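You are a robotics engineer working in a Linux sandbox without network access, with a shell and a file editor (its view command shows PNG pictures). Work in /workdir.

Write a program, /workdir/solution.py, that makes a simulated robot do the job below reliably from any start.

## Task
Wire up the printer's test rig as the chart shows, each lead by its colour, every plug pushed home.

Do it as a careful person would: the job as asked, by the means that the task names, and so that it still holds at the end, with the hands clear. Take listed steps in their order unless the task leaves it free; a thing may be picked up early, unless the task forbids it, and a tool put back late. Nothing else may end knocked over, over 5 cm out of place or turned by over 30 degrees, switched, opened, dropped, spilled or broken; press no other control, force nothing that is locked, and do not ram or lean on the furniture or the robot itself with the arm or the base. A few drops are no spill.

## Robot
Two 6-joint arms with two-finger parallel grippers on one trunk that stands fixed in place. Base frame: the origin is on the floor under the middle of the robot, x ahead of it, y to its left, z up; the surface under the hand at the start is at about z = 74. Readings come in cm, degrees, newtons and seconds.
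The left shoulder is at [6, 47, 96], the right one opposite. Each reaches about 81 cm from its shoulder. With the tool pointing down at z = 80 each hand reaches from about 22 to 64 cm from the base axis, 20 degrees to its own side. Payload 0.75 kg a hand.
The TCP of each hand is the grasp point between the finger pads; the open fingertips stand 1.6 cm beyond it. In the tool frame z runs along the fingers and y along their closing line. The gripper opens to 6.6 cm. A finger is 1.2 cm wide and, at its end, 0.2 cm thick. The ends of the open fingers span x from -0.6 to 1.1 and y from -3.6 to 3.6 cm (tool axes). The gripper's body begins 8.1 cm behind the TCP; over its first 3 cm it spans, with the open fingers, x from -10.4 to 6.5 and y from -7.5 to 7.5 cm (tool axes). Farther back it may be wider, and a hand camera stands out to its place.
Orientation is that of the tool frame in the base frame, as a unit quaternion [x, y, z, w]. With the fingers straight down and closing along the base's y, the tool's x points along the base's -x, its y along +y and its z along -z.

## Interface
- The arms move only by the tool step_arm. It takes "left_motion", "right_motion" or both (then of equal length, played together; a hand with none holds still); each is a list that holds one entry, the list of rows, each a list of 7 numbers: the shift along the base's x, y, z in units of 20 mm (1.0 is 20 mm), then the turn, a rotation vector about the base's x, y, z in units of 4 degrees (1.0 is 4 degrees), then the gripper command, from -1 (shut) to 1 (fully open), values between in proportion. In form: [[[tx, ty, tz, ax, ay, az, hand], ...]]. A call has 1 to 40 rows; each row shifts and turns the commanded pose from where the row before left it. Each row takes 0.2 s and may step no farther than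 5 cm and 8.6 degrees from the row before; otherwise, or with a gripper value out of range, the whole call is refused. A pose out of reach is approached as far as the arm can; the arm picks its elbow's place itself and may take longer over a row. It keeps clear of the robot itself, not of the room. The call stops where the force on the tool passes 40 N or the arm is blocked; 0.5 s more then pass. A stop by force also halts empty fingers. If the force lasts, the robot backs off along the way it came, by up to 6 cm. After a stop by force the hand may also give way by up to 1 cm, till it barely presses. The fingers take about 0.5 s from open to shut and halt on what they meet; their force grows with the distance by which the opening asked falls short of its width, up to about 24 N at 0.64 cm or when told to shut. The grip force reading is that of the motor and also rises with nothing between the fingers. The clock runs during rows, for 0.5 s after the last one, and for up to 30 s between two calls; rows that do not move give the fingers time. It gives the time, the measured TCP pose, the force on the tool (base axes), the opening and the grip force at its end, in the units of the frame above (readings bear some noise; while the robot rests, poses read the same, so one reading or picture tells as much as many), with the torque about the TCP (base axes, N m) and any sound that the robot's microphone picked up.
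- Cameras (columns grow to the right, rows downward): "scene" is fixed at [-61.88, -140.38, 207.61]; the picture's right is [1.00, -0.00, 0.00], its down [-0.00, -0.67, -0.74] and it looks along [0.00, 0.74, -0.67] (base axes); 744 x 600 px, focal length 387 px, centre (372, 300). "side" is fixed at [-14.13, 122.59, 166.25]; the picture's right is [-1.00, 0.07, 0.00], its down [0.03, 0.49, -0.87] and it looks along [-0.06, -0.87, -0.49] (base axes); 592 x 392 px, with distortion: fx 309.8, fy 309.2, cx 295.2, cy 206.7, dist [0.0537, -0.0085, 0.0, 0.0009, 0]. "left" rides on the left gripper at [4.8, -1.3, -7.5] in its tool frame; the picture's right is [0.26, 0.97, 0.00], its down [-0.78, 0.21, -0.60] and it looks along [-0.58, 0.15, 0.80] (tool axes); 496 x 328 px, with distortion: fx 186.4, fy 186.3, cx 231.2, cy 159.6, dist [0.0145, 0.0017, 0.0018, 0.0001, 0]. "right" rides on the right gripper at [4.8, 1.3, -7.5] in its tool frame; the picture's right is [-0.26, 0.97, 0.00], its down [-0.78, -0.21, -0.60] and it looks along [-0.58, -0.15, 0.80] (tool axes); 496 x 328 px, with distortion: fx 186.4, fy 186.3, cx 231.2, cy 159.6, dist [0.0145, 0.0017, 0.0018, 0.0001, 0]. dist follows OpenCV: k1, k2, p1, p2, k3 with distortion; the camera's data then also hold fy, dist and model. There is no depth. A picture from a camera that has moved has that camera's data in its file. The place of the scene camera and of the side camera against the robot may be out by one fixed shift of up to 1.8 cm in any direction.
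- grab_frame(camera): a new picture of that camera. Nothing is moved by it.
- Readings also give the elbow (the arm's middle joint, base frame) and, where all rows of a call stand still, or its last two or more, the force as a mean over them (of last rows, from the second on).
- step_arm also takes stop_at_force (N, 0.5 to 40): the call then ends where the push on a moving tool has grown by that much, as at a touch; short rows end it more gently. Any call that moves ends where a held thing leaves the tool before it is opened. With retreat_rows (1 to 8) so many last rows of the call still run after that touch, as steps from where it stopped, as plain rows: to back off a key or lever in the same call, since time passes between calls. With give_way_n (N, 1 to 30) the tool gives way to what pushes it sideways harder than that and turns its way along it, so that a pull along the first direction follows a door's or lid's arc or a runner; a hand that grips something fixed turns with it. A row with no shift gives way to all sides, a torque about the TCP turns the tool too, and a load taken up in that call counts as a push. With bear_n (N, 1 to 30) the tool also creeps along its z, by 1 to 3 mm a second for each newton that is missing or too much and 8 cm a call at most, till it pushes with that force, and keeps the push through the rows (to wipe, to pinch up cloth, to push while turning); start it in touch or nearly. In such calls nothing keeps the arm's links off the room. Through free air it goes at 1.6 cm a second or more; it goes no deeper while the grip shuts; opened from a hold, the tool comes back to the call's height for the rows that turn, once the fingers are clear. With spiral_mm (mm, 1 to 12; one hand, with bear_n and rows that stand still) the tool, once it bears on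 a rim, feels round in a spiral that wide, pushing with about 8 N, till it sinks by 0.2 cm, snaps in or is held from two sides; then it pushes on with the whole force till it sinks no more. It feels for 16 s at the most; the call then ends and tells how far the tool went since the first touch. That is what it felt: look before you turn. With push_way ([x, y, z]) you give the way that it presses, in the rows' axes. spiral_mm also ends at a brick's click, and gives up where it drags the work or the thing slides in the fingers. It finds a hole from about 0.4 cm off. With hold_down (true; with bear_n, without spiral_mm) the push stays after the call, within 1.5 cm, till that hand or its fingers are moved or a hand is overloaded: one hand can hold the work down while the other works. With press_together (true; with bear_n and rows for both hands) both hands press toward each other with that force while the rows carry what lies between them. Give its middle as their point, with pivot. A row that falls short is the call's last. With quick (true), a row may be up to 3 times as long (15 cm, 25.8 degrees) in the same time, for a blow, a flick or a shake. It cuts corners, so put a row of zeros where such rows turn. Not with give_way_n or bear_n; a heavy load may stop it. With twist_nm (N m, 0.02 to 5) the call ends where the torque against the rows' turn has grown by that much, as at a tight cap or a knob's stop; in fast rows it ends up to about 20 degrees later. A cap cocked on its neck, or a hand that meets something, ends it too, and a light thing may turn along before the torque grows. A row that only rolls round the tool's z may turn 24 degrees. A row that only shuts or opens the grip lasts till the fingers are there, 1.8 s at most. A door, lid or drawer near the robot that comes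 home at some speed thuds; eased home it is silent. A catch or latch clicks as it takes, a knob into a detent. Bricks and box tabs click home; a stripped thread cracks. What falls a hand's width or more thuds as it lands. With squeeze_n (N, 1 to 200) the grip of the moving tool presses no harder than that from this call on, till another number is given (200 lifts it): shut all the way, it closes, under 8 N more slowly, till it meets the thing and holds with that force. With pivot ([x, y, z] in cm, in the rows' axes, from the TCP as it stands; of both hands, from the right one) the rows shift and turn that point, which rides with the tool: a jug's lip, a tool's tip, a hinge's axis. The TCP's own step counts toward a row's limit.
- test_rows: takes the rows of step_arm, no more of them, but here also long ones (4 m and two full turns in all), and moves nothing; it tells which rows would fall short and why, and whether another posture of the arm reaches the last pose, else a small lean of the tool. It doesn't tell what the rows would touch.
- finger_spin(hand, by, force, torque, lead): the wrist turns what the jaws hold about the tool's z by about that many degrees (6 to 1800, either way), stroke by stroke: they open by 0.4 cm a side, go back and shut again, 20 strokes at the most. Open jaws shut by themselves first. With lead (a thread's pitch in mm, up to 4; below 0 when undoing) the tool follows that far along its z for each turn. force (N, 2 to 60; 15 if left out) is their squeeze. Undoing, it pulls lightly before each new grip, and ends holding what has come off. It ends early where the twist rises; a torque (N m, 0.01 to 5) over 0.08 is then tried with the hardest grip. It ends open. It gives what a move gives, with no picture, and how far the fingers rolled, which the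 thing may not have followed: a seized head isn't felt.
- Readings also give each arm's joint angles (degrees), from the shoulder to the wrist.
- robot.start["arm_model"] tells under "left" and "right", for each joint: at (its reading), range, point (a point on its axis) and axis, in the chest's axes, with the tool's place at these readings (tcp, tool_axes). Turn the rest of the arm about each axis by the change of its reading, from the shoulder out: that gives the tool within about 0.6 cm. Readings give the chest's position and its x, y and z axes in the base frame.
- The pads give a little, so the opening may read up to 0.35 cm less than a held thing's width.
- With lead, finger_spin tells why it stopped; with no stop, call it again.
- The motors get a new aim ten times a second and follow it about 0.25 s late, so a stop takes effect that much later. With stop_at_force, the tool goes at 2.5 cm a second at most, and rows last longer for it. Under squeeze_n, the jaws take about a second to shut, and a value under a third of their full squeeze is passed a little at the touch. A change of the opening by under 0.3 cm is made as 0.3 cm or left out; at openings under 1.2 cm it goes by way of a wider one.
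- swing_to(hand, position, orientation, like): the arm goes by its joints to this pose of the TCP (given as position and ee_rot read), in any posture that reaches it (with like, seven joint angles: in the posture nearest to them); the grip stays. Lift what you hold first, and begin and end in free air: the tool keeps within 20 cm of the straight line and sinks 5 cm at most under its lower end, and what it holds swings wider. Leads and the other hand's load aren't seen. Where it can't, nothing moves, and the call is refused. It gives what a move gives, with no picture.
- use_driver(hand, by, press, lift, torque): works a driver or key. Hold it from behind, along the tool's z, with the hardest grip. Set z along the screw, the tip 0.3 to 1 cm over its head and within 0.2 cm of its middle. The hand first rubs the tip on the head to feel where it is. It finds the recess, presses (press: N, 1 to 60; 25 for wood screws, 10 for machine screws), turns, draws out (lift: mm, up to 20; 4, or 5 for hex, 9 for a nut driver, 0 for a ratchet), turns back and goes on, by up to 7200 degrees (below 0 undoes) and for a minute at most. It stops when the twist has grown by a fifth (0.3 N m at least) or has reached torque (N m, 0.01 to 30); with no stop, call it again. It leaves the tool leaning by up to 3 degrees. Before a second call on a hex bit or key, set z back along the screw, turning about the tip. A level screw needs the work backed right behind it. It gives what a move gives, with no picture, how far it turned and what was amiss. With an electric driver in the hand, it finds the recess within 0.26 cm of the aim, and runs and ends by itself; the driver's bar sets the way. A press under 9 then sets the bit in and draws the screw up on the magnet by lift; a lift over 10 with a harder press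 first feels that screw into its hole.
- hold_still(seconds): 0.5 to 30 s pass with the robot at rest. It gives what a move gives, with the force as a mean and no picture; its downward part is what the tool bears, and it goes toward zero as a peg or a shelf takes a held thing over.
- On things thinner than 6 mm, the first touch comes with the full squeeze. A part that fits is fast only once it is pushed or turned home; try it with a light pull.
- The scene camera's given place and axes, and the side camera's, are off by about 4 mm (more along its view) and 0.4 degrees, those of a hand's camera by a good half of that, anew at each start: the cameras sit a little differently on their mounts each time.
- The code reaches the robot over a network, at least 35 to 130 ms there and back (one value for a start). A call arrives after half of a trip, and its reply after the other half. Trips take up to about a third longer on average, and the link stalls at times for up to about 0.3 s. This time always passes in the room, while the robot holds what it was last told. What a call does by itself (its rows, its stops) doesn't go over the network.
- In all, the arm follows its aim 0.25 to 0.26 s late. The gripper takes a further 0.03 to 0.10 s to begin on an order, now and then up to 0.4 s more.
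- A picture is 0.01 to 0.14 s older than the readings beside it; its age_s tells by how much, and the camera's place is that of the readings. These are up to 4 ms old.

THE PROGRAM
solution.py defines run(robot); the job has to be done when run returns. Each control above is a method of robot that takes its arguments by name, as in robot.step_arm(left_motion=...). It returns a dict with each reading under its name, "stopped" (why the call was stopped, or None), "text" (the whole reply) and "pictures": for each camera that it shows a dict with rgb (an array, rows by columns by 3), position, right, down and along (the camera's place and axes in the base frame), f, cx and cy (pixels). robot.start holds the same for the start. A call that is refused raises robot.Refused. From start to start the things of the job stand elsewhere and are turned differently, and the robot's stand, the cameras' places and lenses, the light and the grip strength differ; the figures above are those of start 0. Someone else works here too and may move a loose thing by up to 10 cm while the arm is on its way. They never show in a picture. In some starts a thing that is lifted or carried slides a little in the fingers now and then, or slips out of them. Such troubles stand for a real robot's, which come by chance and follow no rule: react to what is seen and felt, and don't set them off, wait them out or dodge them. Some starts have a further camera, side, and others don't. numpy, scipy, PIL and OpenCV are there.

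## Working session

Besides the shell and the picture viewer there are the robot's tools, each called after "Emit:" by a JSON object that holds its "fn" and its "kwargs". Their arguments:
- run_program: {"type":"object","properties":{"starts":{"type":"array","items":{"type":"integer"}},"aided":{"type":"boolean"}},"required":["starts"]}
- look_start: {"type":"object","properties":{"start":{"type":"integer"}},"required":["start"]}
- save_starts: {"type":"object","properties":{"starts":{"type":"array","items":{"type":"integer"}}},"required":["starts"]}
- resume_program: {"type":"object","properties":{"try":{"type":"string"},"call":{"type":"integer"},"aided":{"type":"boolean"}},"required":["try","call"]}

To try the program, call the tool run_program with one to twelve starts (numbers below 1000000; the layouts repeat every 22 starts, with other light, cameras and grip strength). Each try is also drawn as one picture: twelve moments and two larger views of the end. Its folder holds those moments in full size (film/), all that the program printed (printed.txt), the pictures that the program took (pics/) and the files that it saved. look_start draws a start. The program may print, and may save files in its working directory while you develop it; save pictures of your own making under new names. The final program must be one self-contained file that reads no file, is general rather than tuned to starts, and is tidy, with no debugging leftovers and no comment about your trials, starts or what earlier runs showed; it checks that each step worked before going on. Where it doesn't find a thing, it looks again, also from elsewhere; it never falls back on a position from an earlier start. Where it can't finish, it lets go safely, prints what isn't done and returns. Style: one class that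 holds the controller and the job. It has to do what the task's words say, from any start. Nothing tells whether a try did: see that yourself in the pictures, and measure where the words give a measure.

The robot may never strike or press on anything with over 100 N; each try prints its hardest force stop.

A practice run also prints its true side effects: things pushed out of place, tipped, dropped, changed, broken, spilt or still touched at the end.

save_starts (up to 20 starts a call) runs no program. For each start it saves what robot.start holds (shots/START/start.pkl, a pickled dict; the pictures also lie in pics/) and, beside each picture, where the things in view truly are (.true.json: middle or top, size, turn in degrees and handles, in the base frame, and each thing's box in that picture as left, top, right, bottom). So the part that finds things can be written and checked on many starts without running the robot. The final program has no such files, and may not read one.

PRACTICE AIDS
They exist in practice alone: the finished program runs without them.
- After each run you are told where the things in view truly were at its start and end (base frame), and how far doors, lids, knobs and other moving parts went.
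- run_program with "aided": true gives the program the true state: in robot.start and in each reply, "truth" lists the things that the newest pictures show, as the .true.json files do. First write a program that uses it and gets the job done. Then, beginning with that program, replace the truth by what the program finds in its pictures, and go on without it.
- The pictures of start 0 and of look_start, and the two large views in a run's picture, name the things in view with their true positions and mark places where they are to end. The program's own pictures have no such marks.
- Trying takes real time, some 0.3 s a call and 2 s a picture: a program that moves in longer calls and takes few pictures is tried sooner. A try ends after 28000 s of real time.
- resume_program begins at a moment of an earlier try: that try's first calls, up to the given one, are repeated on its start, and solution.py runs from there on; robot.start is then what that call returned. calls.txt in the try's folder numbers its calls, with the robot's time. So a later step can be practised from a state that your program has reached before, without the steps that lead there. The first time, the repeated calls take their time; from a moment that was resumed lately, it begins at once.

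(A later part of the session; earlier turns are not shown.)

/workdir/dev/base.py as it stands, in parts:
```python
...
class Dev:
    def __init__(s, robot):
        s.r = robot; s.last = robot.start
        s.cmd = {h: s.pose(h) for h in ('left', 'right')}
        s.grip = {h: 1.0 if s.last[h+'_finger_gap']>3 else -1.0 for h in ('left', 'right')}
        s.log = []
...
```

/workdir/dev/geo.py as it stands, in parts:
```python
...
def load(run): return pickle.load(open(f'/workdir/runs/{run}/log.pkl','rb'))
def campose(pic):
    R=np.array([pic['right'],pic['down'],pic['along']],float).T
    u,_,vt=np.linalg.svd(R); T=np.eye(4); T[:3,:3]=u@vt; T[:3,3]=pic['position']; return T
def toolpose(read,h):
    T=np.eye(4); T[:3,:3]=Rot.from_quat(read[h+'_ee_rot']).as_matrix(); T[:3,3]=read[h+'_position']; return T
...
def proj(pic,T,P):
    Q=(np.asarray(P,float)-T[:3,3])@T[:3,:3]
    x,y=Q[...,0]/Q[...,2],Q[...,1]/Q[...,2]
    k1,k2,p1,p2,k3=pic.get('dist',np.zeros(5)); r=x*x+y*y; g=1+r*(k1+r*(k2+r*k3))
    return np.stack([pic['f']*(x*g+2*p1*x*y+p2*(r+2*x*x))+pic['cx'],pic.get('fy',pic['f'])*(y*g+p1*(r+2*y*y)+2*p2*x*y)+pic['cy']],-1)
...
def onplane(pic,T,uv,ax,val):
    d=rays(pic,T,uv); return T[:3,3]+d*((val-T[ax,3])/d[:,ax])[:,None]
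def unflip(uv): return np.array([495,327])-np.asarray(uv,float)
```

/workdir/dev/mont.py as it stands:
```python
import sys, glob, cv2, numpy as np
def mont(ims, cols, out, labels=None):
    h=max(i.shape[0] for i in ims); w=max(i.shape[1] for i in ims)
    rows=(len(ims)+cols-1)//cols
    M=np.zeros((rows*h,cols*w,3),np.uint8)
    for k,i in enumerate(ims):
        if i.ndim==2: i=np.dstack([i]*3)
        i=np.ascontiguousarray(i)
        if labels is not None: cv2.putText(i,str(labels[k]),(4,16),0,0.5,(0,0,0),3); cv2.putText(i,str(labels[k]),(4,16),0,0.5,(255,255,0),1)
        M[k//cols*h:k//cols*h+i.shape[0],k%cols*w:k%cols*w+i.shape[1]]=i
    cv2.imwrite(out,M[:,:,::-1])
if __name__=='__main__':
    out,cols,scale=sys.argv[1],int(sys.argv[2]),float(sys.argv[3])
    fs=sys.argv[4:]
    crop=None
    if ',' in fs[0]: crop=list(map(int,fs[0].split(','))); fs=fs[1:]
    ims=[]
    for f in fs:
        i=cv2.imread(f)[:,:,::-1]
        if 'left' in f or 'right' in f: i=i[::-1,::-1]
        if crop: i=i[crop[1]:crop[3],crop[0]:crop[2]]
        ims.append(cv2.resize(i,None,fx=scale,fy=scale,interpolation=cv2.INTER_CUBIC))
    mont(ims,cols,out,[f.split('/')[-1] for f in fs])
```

View /workdir/v/a.png

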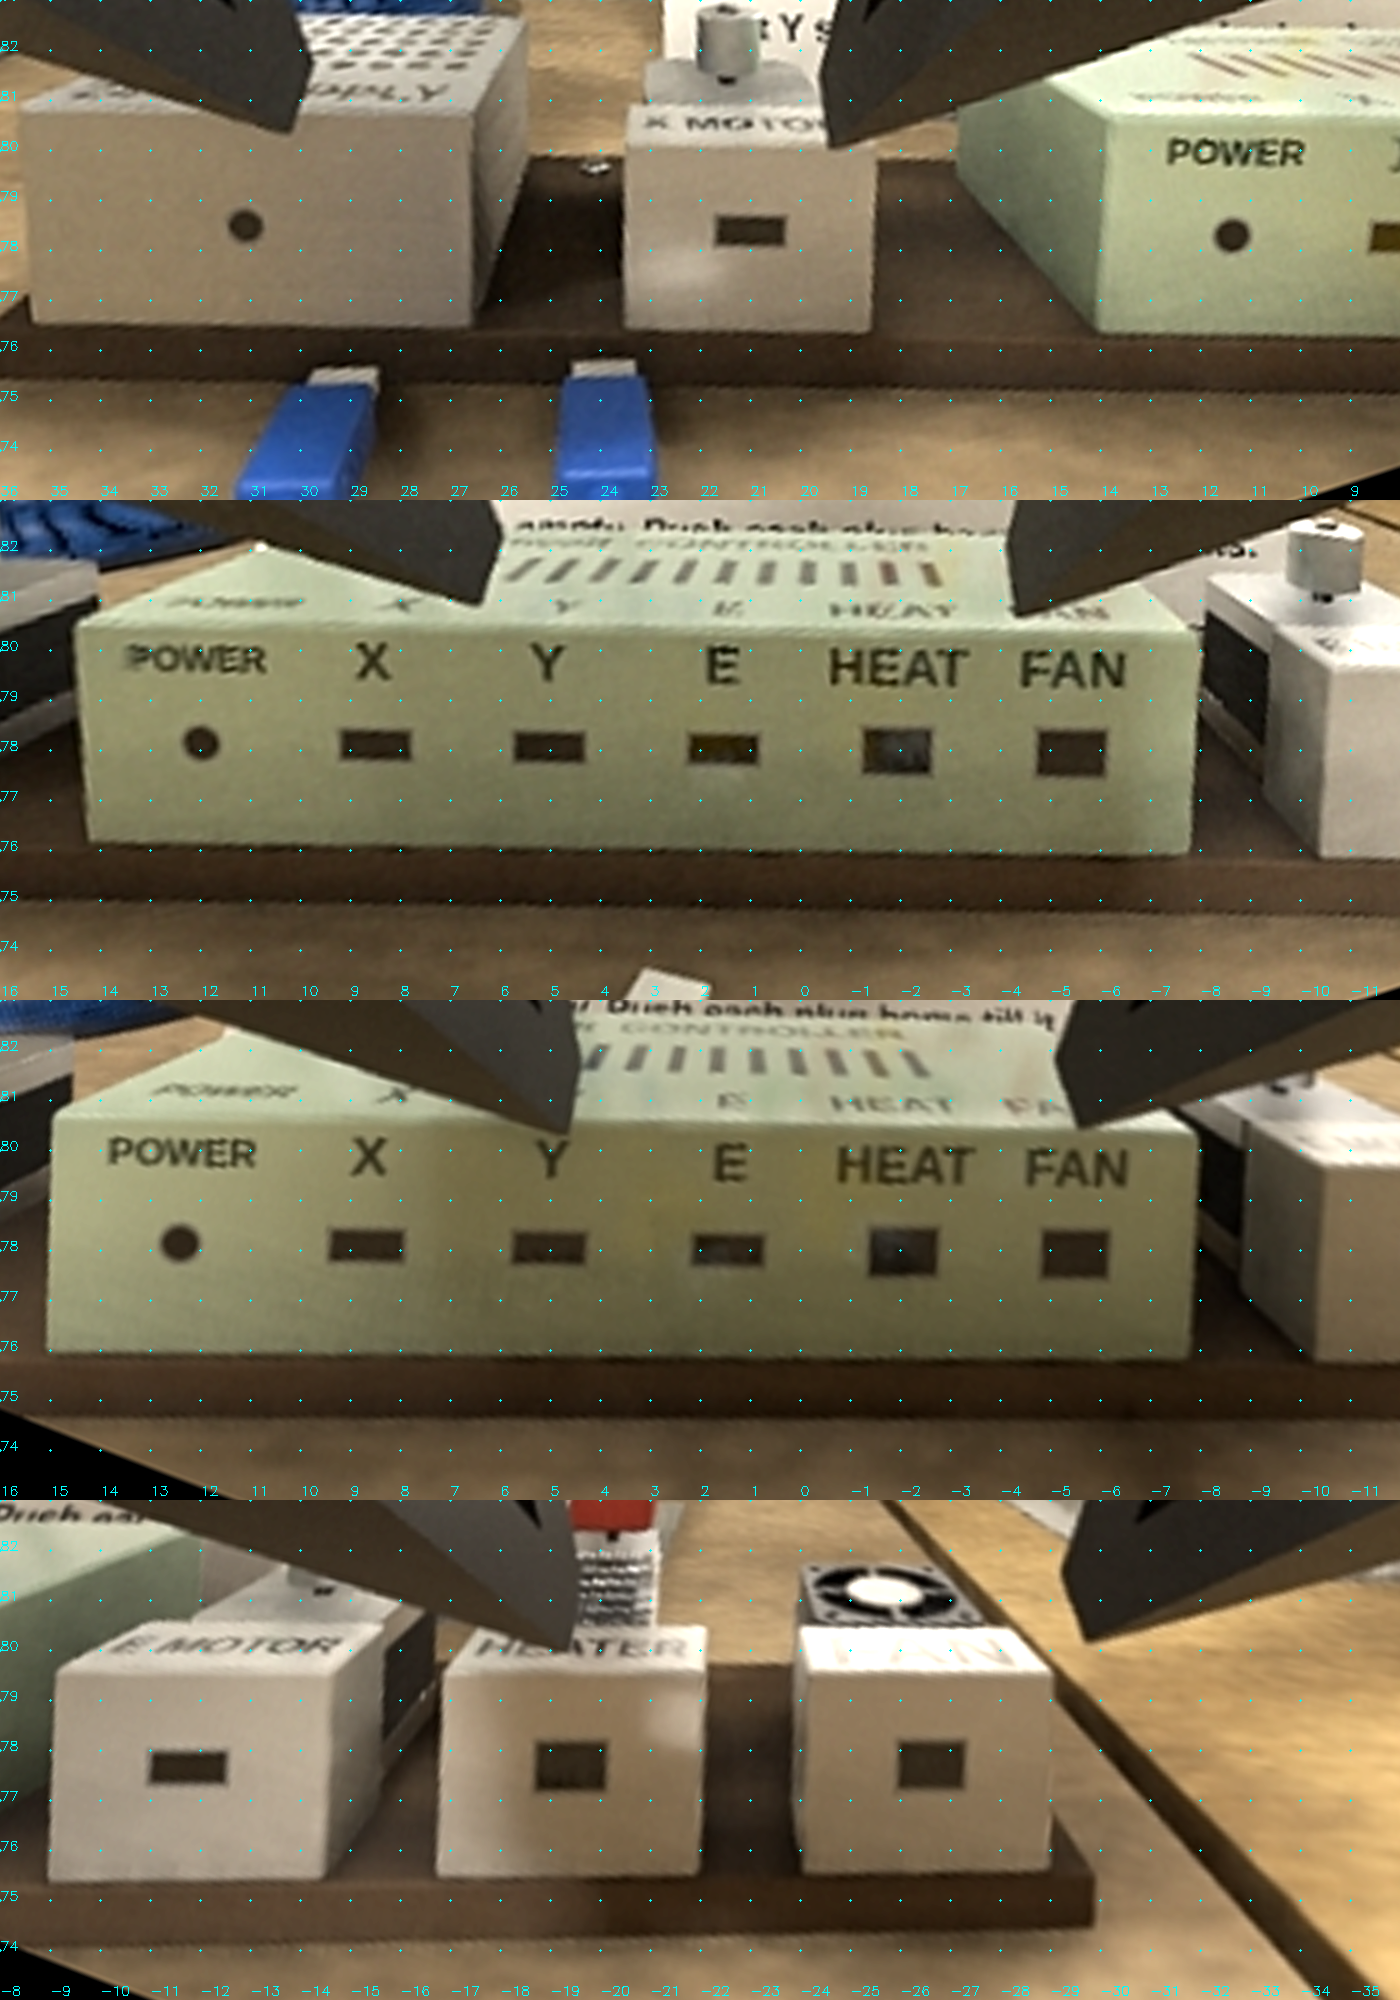

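```bash
cd /workdir; cat > dev/fing.py <<'EOF'
from geo import *
from mont import mont
L=load('004_start13'); ims=[]
for i in (45,42,43,22):
    im=L[i]['pic']['rgb'][::-1,::-1][:250]
    im=cv2.resize((255*(im/255.)**.6).astype(np.uint8),None,fx=2,fy=2,interpolation=cv2.INTER_CUBIC)
    for u in range(0,496,20):
        cv2.putText(im,str(u),(u*2,495),0,.35,(0,255,255),1)
        for v in range(0,250,20): cv2.circle(im,(u*2,v*2),1,(0,255,255),-1)
    for v in range(20,250,20): cv2.putText(im,str(v),(0,v*2),0,.35,(0,255,255),1)
    ims.append(im); print(i,L[i]['cam'],L[i]['read'][L[i]['cam']+'_finger_gap'])
mont(ims,2,'/workdir/v/a.png')
EOF
python3 dev/fing.py
```

```text
45 left 6.61
42 left 2.61
43 left 1.59
22 right 6.58
```

View /workdir/v/a.png

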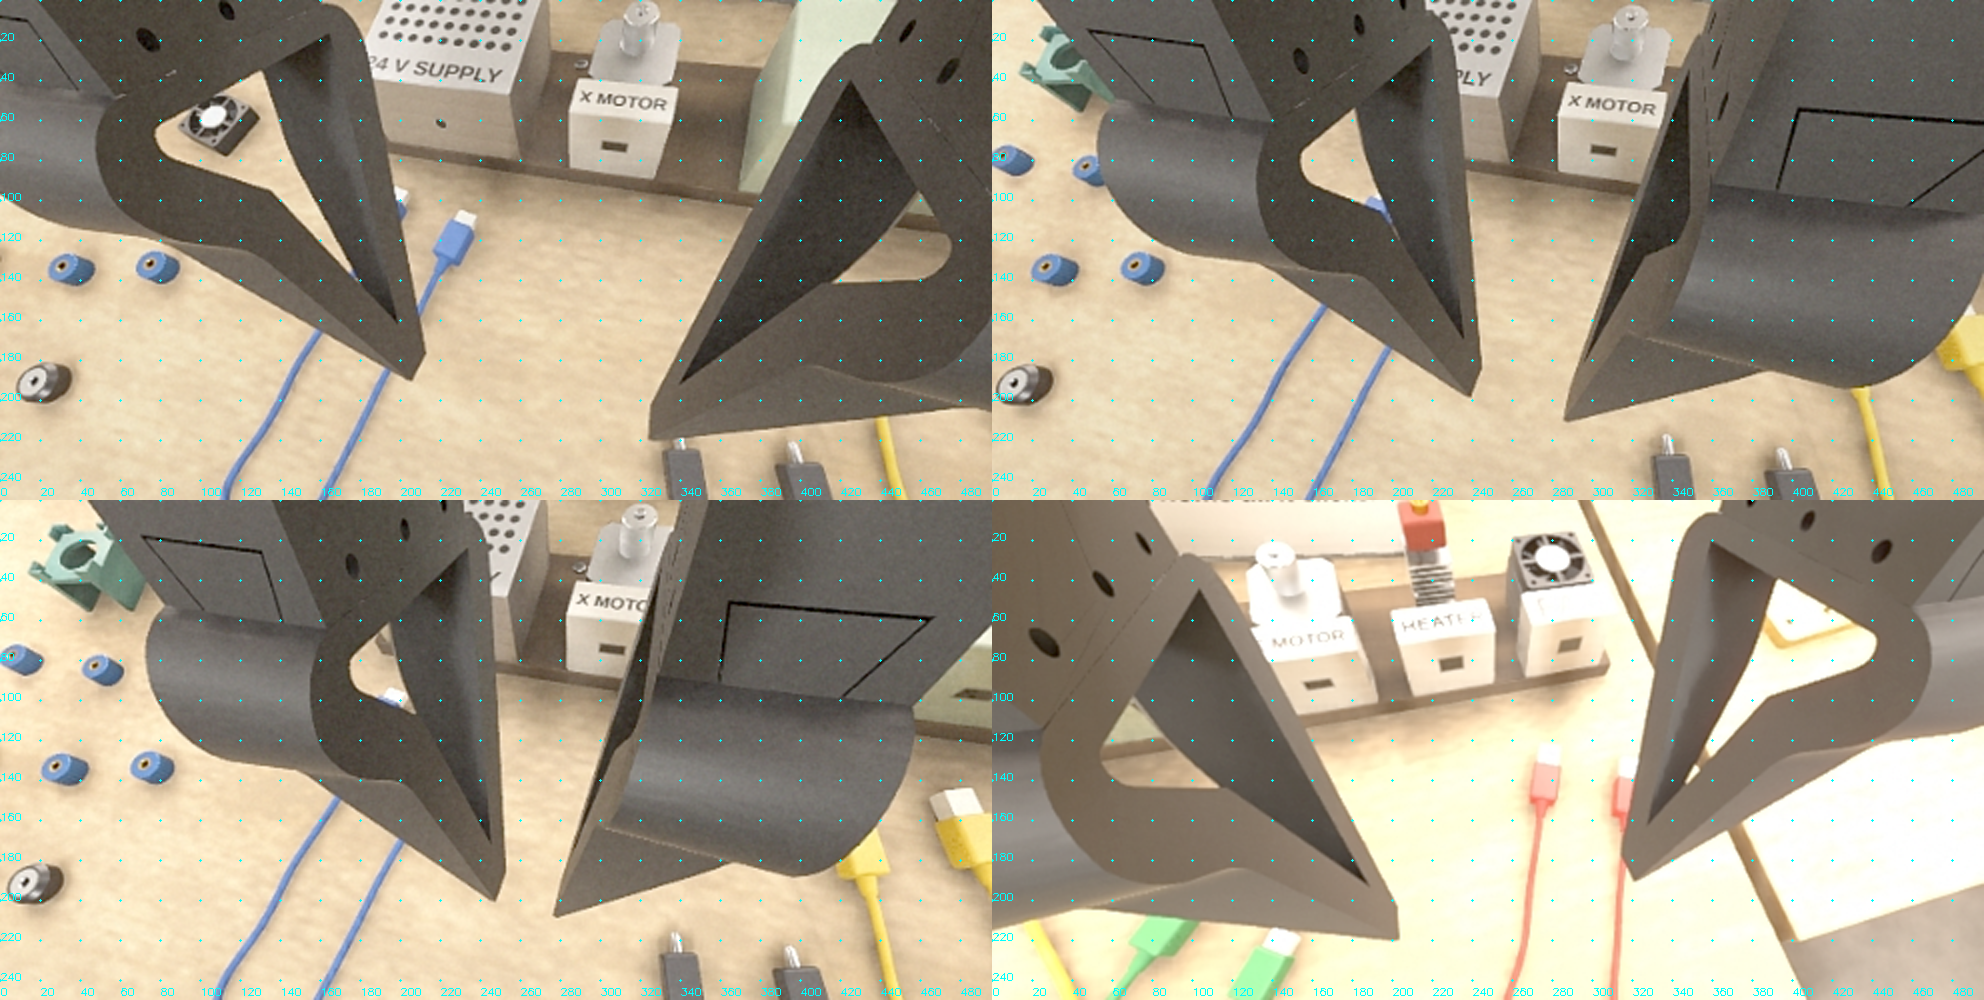

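```bash
cd /workdir; cat > dev/fing2.py <<'EOF'
from geo import *
np.set_printoptions(precision=2,suppress=True,linewidth=150)
L=load('004_start13')
def X(i): return np.linalg.inv(toolpose(L[i]['read'],L[i]['cam']))@campose(L[i]['pic'])
print(onplane(L[45]['pic'],X(45),unflip([(206,189),(212.5,177),(181,25),(165,3),(62,47),(48,75),(60,105),(85,120),(123,126)]),1,3.3))
print(onplane(L[45]['pic'],X(45),unflip([(324,219),(325,203),(418,30),(435,22),(407,183),(450,188)]),1,-3.3))
print(onplane(L[22]['pic'],X(22),unflip([(321,190),(315,178),(345,25),(469,75),(405,126)]),1,-3.3))
print(onplane(L[22]['pic'],X(22),unflip([(203,219),(202,203),(110,33),(122,184),(24,130)]),1,3.3))
print(onplane(L[43]['pic'],X(43),unflip([(248,201),(253,184),(243,18),(200,141),(155,90),(163,62)]),1,.8))
import pickle
np.set_printoptions(precision=3)
for s in range(8):
    d=pickle.load(open(f'/workdir/shots/{s}/start.pkl','rb'))
    for h in ('left','right'):
        T=np.linalg.inv(toolpose(d,h))@campose(d['pictures'][h]); print(s,h,T[:3,3],Rot.from_matrix(T[:3,:3]).as_euler('ZXZ',degrees=True),end=' | ')
    print()
EOF
python3 dev/fing2.py
```

```text
[[ 0.48  3.3   1.64]
 [-0.39  3.3   1.67]
 [-1.71  3.3  -5.37]
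 [-1.27  3.3  -6.  ]
 [ 2.02  3.3  -6.06]
 [ 2.55  3.3  -5.81]
 [ 2.77  3.3  -5.36]
 [ 2.64  3.3  -4.9 ]
 [ 2.05  3.3  -4.25]]
[[ 0.48 -3.3   1.78]
 [-0.48 -3.3   1.83]
 [-1.02 -3.3  -5.94]
 [-0.43 -3.3  -6.25]
 [ 2.33 -3.3  -4.6 ]
 [ 2.89 -3.3  -5.35]]
[[ 0.46 -3.3   1.96]
 [-0.38 -3.3   1.95]
 [-1.83 -3.3  -5.24]
 [ 2.43 -3.3  -5.65]
 [ 2.08 -3.3  -4.15]]
[[ 0.72  3.3   1.46]
 [-0.19  3.3   1.49]
 [-0.74  3.3  -5.88]
 [ 2.44  3.3  -4.56]
 [ 2.74  3.3  -6.11]]
[[ 0.6   0.8   1.65]
 [-0.37  0.8   1.43]
 [-0.72  0.8  -6.  ]
 [ 2.45  0.8  -4.76]
 [ 2.91  0.8  -6.17]
 [ 2.56  0.8  -6.37]]
0 left [ 4.726 -1.197 -7.604] [-104.72    36.538  179.855] | 0 right [ 4.867  1.318 -7.524] [-75.142  36.604 179.963] | 
1 left [ 4.723 -1.218 -7.539] [-104.969   36.636 -179.896] | 1 right [ 4.79   1.343 -7.519] [ -75.223   36.672 -179.937] | 
2 left [ 4.856 -1.283 -7.582] [-104.823   36.674  180.   ] | 2 right [ 4.773  1.188 -7.518] [ -75.131   36.603 -179.956] | 
3 left [ 4.742 -1.314 -7.569] [-104.646   36.582  179.94 ] | 3 right [ 4.665  1.266 -7.512] [-74.819  36.626 179.806] | 
4 left [ 4.701 -1.269 -7.555] [-104.85    36.541 -179.885] | 4 right [ 4.705  1.276 -7.531] [ -75.229   36.511 -179.871] | 
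5 left [ 4.808 -1.258 -7.564] [-104.873   36.612 -179.937] | 5 right [ 4.865  1.249 -7.518] [ -75.168   36.605 -179.939] | 
6 left [ 4.824 -1.253 -7.543] [-104.847   36.645 -179.991] | 6 right [ 4.815  1.189 -7.468] [ -75.259   36.631 -179.867] | 
7 left [ 4.726 -1.295 -7.544] [-104.722   36.672  179.982] | 7 right [ 4.727  1.303 -7.499] [ -75.224   36.643 -180.   ] | 
```

```bash
cd /workdir; cat > dev/fing3.py <<'EOF'
from geo import *
from scipy.optimize import least_squares
from scipy.ndimage import map_coordinates
np.set_printoptions(precision=2,suppress=True,linewidth=150)
L=load('004_start13'); pic=L[45]['pic']
def NOM(h):
    T=np.eye(4); s=1 if h=='left' else -1
    T[:3,:3]=Rot.from_euler('ZXZ',[-90-15*s,36.6,180],degrees=True).as_matrix(); T[:3,3]=[4.77,-1.28*s,-7.53]; return T
pts={'tipback':[('left',1,6.61,206,189),('left',-1,6.61,324,219),('right',-1,6.58,321,190),('right',1,6.58,203,219),('left',1,1.59,248,201),('left',-1,1.59,277,208)],
'tipfront':[('left',1,6.61,212.5,177),('left',-1,6.61,325,203),('right',-1,6.58,315,178),('right',1,6.58,202,203),('left',1,1.59,253,184)],
'windowtop':[('left',1,6.61,165,17),('left',-1,6.61,425,41),('right',-1,6.58,360,21),('right',1,6.58,103,45),('left',1,1.59,234,24),('left',1,2.61,220,22),('left',-1,2.61,348,35)],
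'knee':[('left',1,6.61,123,126),('left',-1,6.61,407,183),('right',-1,6.58,405,126),('right',1,6.58,122,184),('left',1,1.59,200,141),('left',1,2.61,186,138)],
'notch':[('left',1,6.61,62,47),('left',1,1.59,163,63),('left',1,2.61,141,60),('left',-1,2.61,361,92),('left',-1,1.59,328,88)],
'notchout':[('left',1,1.59,85,54),('left',1,2.61,62,50),('left',-1,1.59,455,102),('left',-1,2.61,492,107)],
'heelmid':[('left',1,6.61,85,120),('left',1,2.61,160,135),('left',-1,2.61,326,169),('left',-1,1.59,302,163),('left',-1,6.61,450,188)],
'wedgeout':[('left',1,1.59,150,138),('left',1,2.61,135,133),('left',-1,2.61,385,185),('left',-1,1.59,367,181)],
'heelout':[('left',1,1.59,105,126),('left',1,2.61,87,123),('left',-1,2.61,445,193),('left',-1,1.59,410,187)],
}
for n,o in pts.items():
    f=lambda x: np.concatenate([proj(pic,NOM(h),[x[0],s*(g/2+x[1]),x[2]])-unflip((u,v)) for h,s,g,u,v in o])
    r=least_squares(f,[0,0,-2]); print(n,r.x,np.std(r.fun).round(1))
# finger edge positions across starts
def edge(im,p,n):
    t=np.linspace(-5,5,41); out=[]
    for k in range(-4,5):
        q=np.array(p)+k*np.array([-n[1],n[0]])
        v=map_coordinates(im,[q[1]+t*n[1],q[0]+t*n[0]],order=1); m=(v[:6].mean()+v[-6:].mean())/2
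        out.append(np.interp(m,np.maximum.accumulate(v),t))
    return np.median(out)
for s in range(12):
    d=pickle.load(open(f'/workdir/shots/{s}/start.pkl','rb'))
    im=d['pictures']['left']['rgb'][::-1,::-1].mean(2); im2=d['pictures']['right']['rgb'][::-1,::-1].mean(2)
    print(s,d['left_finger_gap'],np.array([edge(im,(180,175),(-.5,.87)),edge(im,(208,155),(.98,-.2)),edge(im,(324,211),(-1,0)),edge(im,(345,217),(.1,1))]),np.array([edge(im2,(347,175),(.5,.87)),edge(im2,(203,211),(1,0)),edge(im2,(182,217),(-.1,1))]),d['pictures']['left']['cx'],d['pictures']['left']['dist'][0])
EOF
python3 dev/fing3.py
```

```text
tipback [0.4  0.08 2.  ] 0.6
tipfront [-0.55  0.08  1.96] 0.8
windowtop [-2.08  0.74 -5.36] 1.5
knee [ 1.66  0.6  -3.76] 0.7
notch [ 1.56  0.79 -5.76] 1.3
notchout [ 1.6   2.63 -5.78] 1.6
heelmid [ 2.31  0.65 -4.54] 3.0
wedgeout [ 1.68  2.29 -3.55] 1.2
heelout [ 2.21  2.82 -4.32] 1.7
0 6.6 [ 1.66  0.77 -4.29 -5.  ] [3.77 2.64 2.62] 231.2 0.0145
1 6.61 [-5.   -2.29 -2.95 -5.  ] [ 3.93 -3.88  2.03] 231.2 0.0145
2 6.59 [ 4.16 -1.21 -1.2   4.28] [4.39 1.63 3.79] 231.2 0.0145
3 6.6 [-3.31 -4.13 -0.36  1.67] [-3.76 -3.   -1.06] 231.2 0.0145
4 6.59 [ 2.54  0.75 -4.03  3.61] [-5.   -0.95 -2.46] 231.2 0.0145
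5 6.6 [ 2.91 -0.9  -4.15 -4.5 ] [-5.    3.78  4.17] 231.2 0.0145
6 6.6 [ 1.02 -0.55  1.04 -1.16] [ 4.11 -0.39  4.01] 231.2 0.0145
7 6.6 [ 3.33 -2.16  3.18  1.62] [-5.    3.74 -5.  ] 231.2 0.0145
8 6.6 [ 3.84 -1.23  0.77  3.97] [-0.9   0.79 -5.  ] 231.2 0.0145
9 6.6 [ 3.34 -1.8  -2.3   1.94] [ 0.08 -5.   -5.  ] 231.2 0.0145
10 6.59 [ 2.67  2.72 -4.3   4.3 ] [-5.   -2.49 -5.  ] 231.2 0.0145
11 6.59 [ 2.31 -3.55 -1.57  0.01] [-5.   -1.24  2.04] 231.2 0.0145
```

```bash
cd /workdir; cat > dev/rigfit.py <<'EOF'
from geo import *
from mont import mont
np.set_printoptions(precision=2,suppress=True,linewidth=170)
def NOM(h):
    T=np.eye(4); s=1 if h=='left' else -1
    T[:3,:3]=Rot.from_euler('ZXZ',[-90-15*s,36.6,180],degrees=True).as_matrix(); T[:3,3]=[4.77,-1.28*s,-7.53]; return T
FING=[[(.4,0,2),(-.55,0,2),(.4,.2,2),(1.66,.6,-3.76),(1.68,2.3,-3.6),(-2.7,.74,-5.3),(-2.7,2.6,-5.3),(1.6,.8,-5.8)],
      [(x,y,z) for x,z in ((1.7,-3.7),(2.2,-4.2),(2.42,-4.8),(2.25,-5.5),(1.6,-5.8)) for y in (.65,2.85)],
      [(x,y,z) for x,z in ((1.6,-5.7),(1.6,-7.6),(-2.6,-5.7),(-2,-8)) for y in (.78,2.7)]]
def fmask(pic,h,gap,grow=6):
    m=np.zeros(pic['rgb'].shape[:2],np.uint8); T=NOM(h)
    for s in (1,-1):
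        for P in FING:
            P=np.array(P,float); P[:,1]=s*(P[:,1]+gap/2)
            Q=(P-T[:3,3])@T[:3,:3]; uv=Q[:,:2]/np.maximum(Q[:,2:],.3)*pic['f']+[pic['cx'],pic['cy']]
            cv2.fillConvexPoly(m,cv2.convexHull(np.int32(uv)),1)
    return cv2.dilate(m,cv2.getStructuringElement(2,(2*grow+1,)*2))>0
PAR=dict(bx=.2,hb=1.1,by0=-33.3,by1=33.4,zs=3.1,pitch=3.6,cw=22.6,cy=0.,ch=5.6,ys=28.3,ysb=28.3,sw=9.,sh=5.4,yx=18.2,ye=-15.6,yh=-22.8,yf=-30.,wx=5.2,we=5.2,wh=5.2,wf=5.2,hs=5.0,
  mw=1.45,mh=.65,tw=1.4,th=.95,rd=.72,xs=0.,xx=0.,xe=0.,xh=0.,xf=0.)
def model(p):
    E=[]
    def line(a,b,n,B,kind,side=0):
        a,b=np.array(a,float),np.array(b,float)
        for t in (np.arange(n)+.5)/n: E.append([*(a+(b-a)*t),*((b-a)/np.linalg.norm(b-a)),*B,kind,side])
    boxes=[(0,p['cy'],p['cw'],p['ch'],6,23),(p['xs'],p['ysb'],p['sw'],p['sh'],6,9)]+[(p['x'+k],p['y'+k],p['w'+k],p['hs'],2.2,6) for k in 'xehf']
    for x,y,w,h,d,n in boxes:
        line((x,y-w/2+.3,p['hb']),(x,y+w/2-.3,p['hb']),n,(0,0,1),0)
        line((x,y-w/2+.3,h),(x,y+w/2-.3,h),n,(0,0,1),1)
        for s in (1,-1):
            line((x,y+s*w/2,1.4),(x,y+s*w/2,3.4),4,(0,-s,0),2,-s)
            line((x+.3,y+s*w/2,p['hb']),(x+d,y+s*w/2,p['hb']),4,(0,0,1),3,s)
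    line((-p['bx'],-33,0),(-p['bx'],33,0),50,(0,0,-1),4)
    for s,y in ((-1,p['by0']),(1,p['by1'])): line((-p['bx'],y,.2),(-p['bx'],y,.9),2,(0,s,0),5,-s)
    holes=[(0,(2.5-i)*p['pitch'],k) for i,k in enumerate('rmmmtt')]+[(p['x'+a],p['y'+a],k) for a,k in zip('sxehf','rmmtt')]
    for x,y,k in holes:
        z=p['zs']
        if k=='r':
            for a in np.arange(8)*np.pi/4: c,s=np.cos(a),np.sin(a); E.append([x,y+c*p['rd']/2,z+s*p['rd']/2,0,-s,c,0,c,s,6,0])
        else:
            w,h=p[k+'w']/2,p[k+'h']/2
            for s in (1,-1):
                line((x,y-w*.8,z+s*h),(x,y+w*.8,z+s*h),3,(0,0,s),6); line((x,y+s*w,z-h*.6),(x,y+s*w,z+h*.6),2,(0,s,0),6)
    return np.array(E),np.array([[(x+.05,y-w/2+.05,0),(x+7,y+w/2-.05,h-.05)] for x,y,w,h,d,n in boxes])
def normals(pic,T,E):
    uv=proj(pic,T,E[:,:3]); t=proj(pic,T,E[:,:3]+.01*E[:,3:6])-uv; b=proj(pic,T,E[:,:3]+.01*E[:,6:9])-uv
    n=t[:,::-1]*[1,-1]; n/=np.linalg.norm(n,axis=1,keepdims=True); return uv,n*np.sign((n*b).sum(1))[:,None]
def visible(pic,T,E,B,mask):
    c=T[:3,3]; Q=(E[:,:3]-c)@T[:3,:3]; uv=proj(pic,T,E[:,:3])
    ok=(Q[:,2]>2)&(uv>4).all(1)&(uv<[491,323]).all(1)&(np.linalg.norm(Q,axis=1)<42)
    ok&=(E[:,10]==0)|(E[:,10]*(c[1]-E[:,1])>np.where(E[:,9]==3,2,0))
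    d=c-E[:,:3]; t=(B[None]-E[:,None,None,:3])/d[:,None,None]
    ok&=~((np.maximum(t.min(2).max(2),0)<t.max(2).min(2)).any(1))
    i=np.where(ok)[0]; return i[~mask[np.int32(uv[i,1]),np.int32(uv[i,0])]]
def twist(T,x):
    T=T.copy(); T[:3,:3]=Rot.from_rotvec(x[:3],degrees=True).as_matrix()@T[:3,:3]; T[:3,3]+=x[3:6]; return T
def search(g,uv,n,reach):
    t=np.arange(-reach-1.5,reach+1.51,.5); q=(uv[:,None]+n[:,None]*t[:,None]).astype(np.float32)
    v=cv2.remap(g,q[...,0],q[...,1],cv2.INTER_CUBIC,borderMode=cv2.BORDER_REPLICATE)
    d=v[:,4:]-v[:,:-4]; rel=d/(v[:,4:]+v[:,:-4]+20); t=t[2:-2]
    pk=(d[:,1:-1]>=d[:,2:])&(d[:,1:-1]>d[:,:-2]); sc=pk*rel[:,1:-1]*np.exp(-.5*(t[1:-1]/reach)**2)
    k=sc.argmax(1)+1; r=np.arange(len(k)); a,b,c=d[r,k-1],d[r,k],d[r,k+1]
    return t[k]+.25*(c-a)/np.maximum(2*b-a-c,1e-3)*(sc.max(1)>0),np.clip((sc.max(1)-.02)/.08,0,1)
def gray(pic): return cv2.GaussianBlur(pic['rgb'].astype(np.float32).mean(2),(0,0),.7)
KW=np.array([1,.4,1,.7,.5,.7,1.])
def fit(pic,T0,E,B,mask,coarse=26):
    g=gray(pic); T=T0
    if coarse:
        lg=cv2.GaussianBlur(np.log(g+15),(0,0),1.5); gy,gx=np.gradient(lg); m=np.hypot(gx,gy)+.03; gx=np.pad(gx/m*~mask,80); gy=np.pad(gy/m*~mask,80)
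        e=E[visible(pic,T,E,B,mask*False)]; best=(-9,); sh=np.arange(-coarse,coarse+1,2)
        for roll in (-4,-2,0,2,4):
          for yaw in (-3,0,3):
            for dx in (-1,0,1):
                T1=twist(T0,np.array([roll,0,yaw,dx,0,0.])); uv,n=normals(pic,T1,e); u=np.clip(np.int32(uv+80.5),coarse,[655-coarse,487-coarse])
                I=(u[:,1,None,None]+sh[:,None],u[:,0,None,None]+sh)
                s=((gx[I]*n[:,0,None,None]+gy[I]*n[:,1,None,None])*KW[np.int32(e[:,9])][:,None,None]).sum(0); k=np.unravel_index(s.argmax(),s.shape)
                if s.max()>best[0]: best=(s.max(),uv+[sh[k[1]],sh[k[0]]])
        from scipy.optimize import least_squares
        x=least_squares(lambda x:np.r_[(proj(pic,twist(T0,x),e[:,:3])-best[1]).ravel()/10,x/[3,3,3,1,1,1]],np.zeros(6)).x
        x=np.r_[x,0]
    else: x=np.zeros(7)
    sig=np.array([4,4,4,1.5,1.5,1.5,.3])
    for reach in (6,5,4,3,2,2):
        T=twist(T0,x); i=visible(pic,T,E,B,mask); e=E[i]; uv,n=normals(pic,T,e); off,w0=search(g,uv,n,reach); w0*=KW[np.int32(e[:,9])]
        J=np.stack([((proj(pic,twist(T,np.eye(6)[k]*.01),e[:,:3])-uv)*n).sum(1)*100 for k in range(6)]+[np.ones(len(e))],1); dx=np.zeros(7)
        for it in range(6):
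            r=off-J@dx; w=w0/(1+(r/(reach/4))**2)/.5**2
            H=J.T@(J*w[:,None])+np.diag(sig**-2.); dx=np.linalg.solve(H,J.T@(w*off)-x/sig**2)
        x=x+dx
    return dict(T=twist(T0,x),x=x,i=i,uv=uv+n*off[:,None],n=n,w=w,r=r,good=((abs(r)<.8)&(w0>.2)).mean(),sd=np.sqrt(np.diag(np.linalg.inv(H))))
def draw(pic,f,E,sc=2):
    im=cv2.resize(pic['rgb'],None,fx=sc,fy=sc,interpolation=cv2.INTER_CUBIC)
    for q,r,w in zip(proj(pic,f['T'],E[f['i'],:3]),f['r'],f['w']): cv2.circle(im,np.int32((q+.5)*sc),1,(0,255,255) if abs(r)<.8 and w>.2 else (255,0,0),-1)
    return im[::-1,::-1]
if __name__=='__main__':
    L=load('004_start16'); E,B=model(PAR); ims=[]
    for k,l in enumerate(L):
        if l['tag']=='fingers': continue
        T0=campose(l['pic']); T0[:3,3]-=[54.5,3,74]
        f=fit(l['pic'],T0,E,B,fmask(l['pic'],l['cam'],6.6)); print(k,f['x'],len(f['i']),round(f['good'],2))
        if k in (1,4,9,26,28,32): ims.append(draw(l['pic'],f,E))
    mont(ims,2,'/workdir/v/a.png')
EOF
time python3 dev/rigfit.py
```

```text
0 [-1.31  0.68 -0.73  0.79  2.88  0.07 -0.01] 96 0.79
1 [-0.57  6.42  0.87  5.15  1.12 -0.78 -0.61] 114 0.69
2 [-2.13  1.26 -1.43  1.11  1.62 -0.06 -0.38] 186 0.73
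3 [-0.09  1.32  1.69  1.36 -0.33 -0.44 -0.97] 237 0.78
4 [-1.29  1.92  1.19  1.54  0.87 -0.41 -0.94] 281 0.74
5 [-0.62 -0.89  1.92  1.02 -0.33 -0.92 -1.43] 194 0.69
6 [-2.26  1.58 -1.44  1.83  0.79 -0.4  -0.77] 174 0.7
7 [-0.96 -2.51 -0.05  0.61  0.04 -0.93 -0.85] 108 0.71
8 [ 1.79 -4.   -2.77 -0.44  0.67 -0.27  0.43] 52 0.52
9 [ 1.3  -1.47  0.85  0.65  0.84  0.16 -0.49] 53 0.85
10 [ 2.43  0.26  2.08  1.26  0.55  0.07 -1.51] 48 0.79
11 [-4.28  1.69 -4.62  2.21  2.19 -0.45 -0.63] 62 0.42
12 [ 1.31 -0.4   2.36  0.9   0.28  0.08 -0.62] 72 0.74
13 [ 1.05 -1.26  2.77  0.67 -0.14 -0.6  -1.3 ] 90 0.73
14 [ 1.62 -2.67  2.2   0.67  0.24 -0.5  -0.91] 87 0.75
15 [ 1.1  -4.99  2.09  0.48  0.13 -1.06 -0.17] 59 0.81
16 [-0.42 -5.03 -0.67  0.52  0.57 -1.02 -0.83] 45 0.89
17 [-0.57 -2.21  0.55  0.99 -0.04 -0.73 -1.07] 79 0.7
23 [ 2.55  0.08  2.06  2.24 -2.21 -0.08 -0.57] 117 0.73
24 [-0.54 -2.38 -0.28 -0.26 -0.41  0.1  -0.52] 108 0.87
25 [-2.53 -1.91 -3.74  0.24  1.69 -0.68 -0.74] 190 0.87
26 [-2.23 -3.14 -3.47 -0.74  1.34 -0.8  -0.92] 252 0.77
27 [-1.75 -1.47 -2.74  0.13  1.15 -0.41 -0.58] 285 0.77
28 [-1.12 -7.77 -3.12 -1.5   0.44 -2.04 -0.84] 214 0.73
29 [-1.43 -5.25 -3.71 -0.7   1.18 -1.76 -0.94] 187 0.8
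30 [-0.8  -0.9  -2.44  0.14  0.86 -0.86 -1.  ] 122 0.75
31 [-1.19 -4.33 -1.58  0.46  1.46 -0.6  -1.04] 51 0.76
32 [-3.07 -1.52 -2.77  1.16  1.57 -0.31 -1.33] 38 0.71
33 [-1.76 -1.58 -1.41  0.82  0.99 -0.13 -0.7 ] 46 0.8
34 [-2.75 -4.09 -2.09 -0.14  1.21 -0.28 -1.08] 61 0.77
35 [-4.89 -6.03 -2.13  0.11  0.35  1.29 -1.31] 90 0.82
36 [-1.61 -7.53 -2.21 -0.77  0.36 -1.32 -0.78] 77 0.94
37 [-2.34 -2.55 -2.39  0.72  1.42 -0.48 -1.2 ] 74 0.89
38 [-1.97 -8.32 -2.84 -0.6   0.87 -1.5  -0.17] 57 0.84
39 [-1.64 -4.02 -2.36  0.48  0.9  -0.76 -0.95] 39 0.79
40 [-0.84 -9.17 -1.01 -0.71  0.39 -1.81 -1.12] 89 0.9
real	0m2.944s
user	0m3.004s
sys	0m0.124s
```

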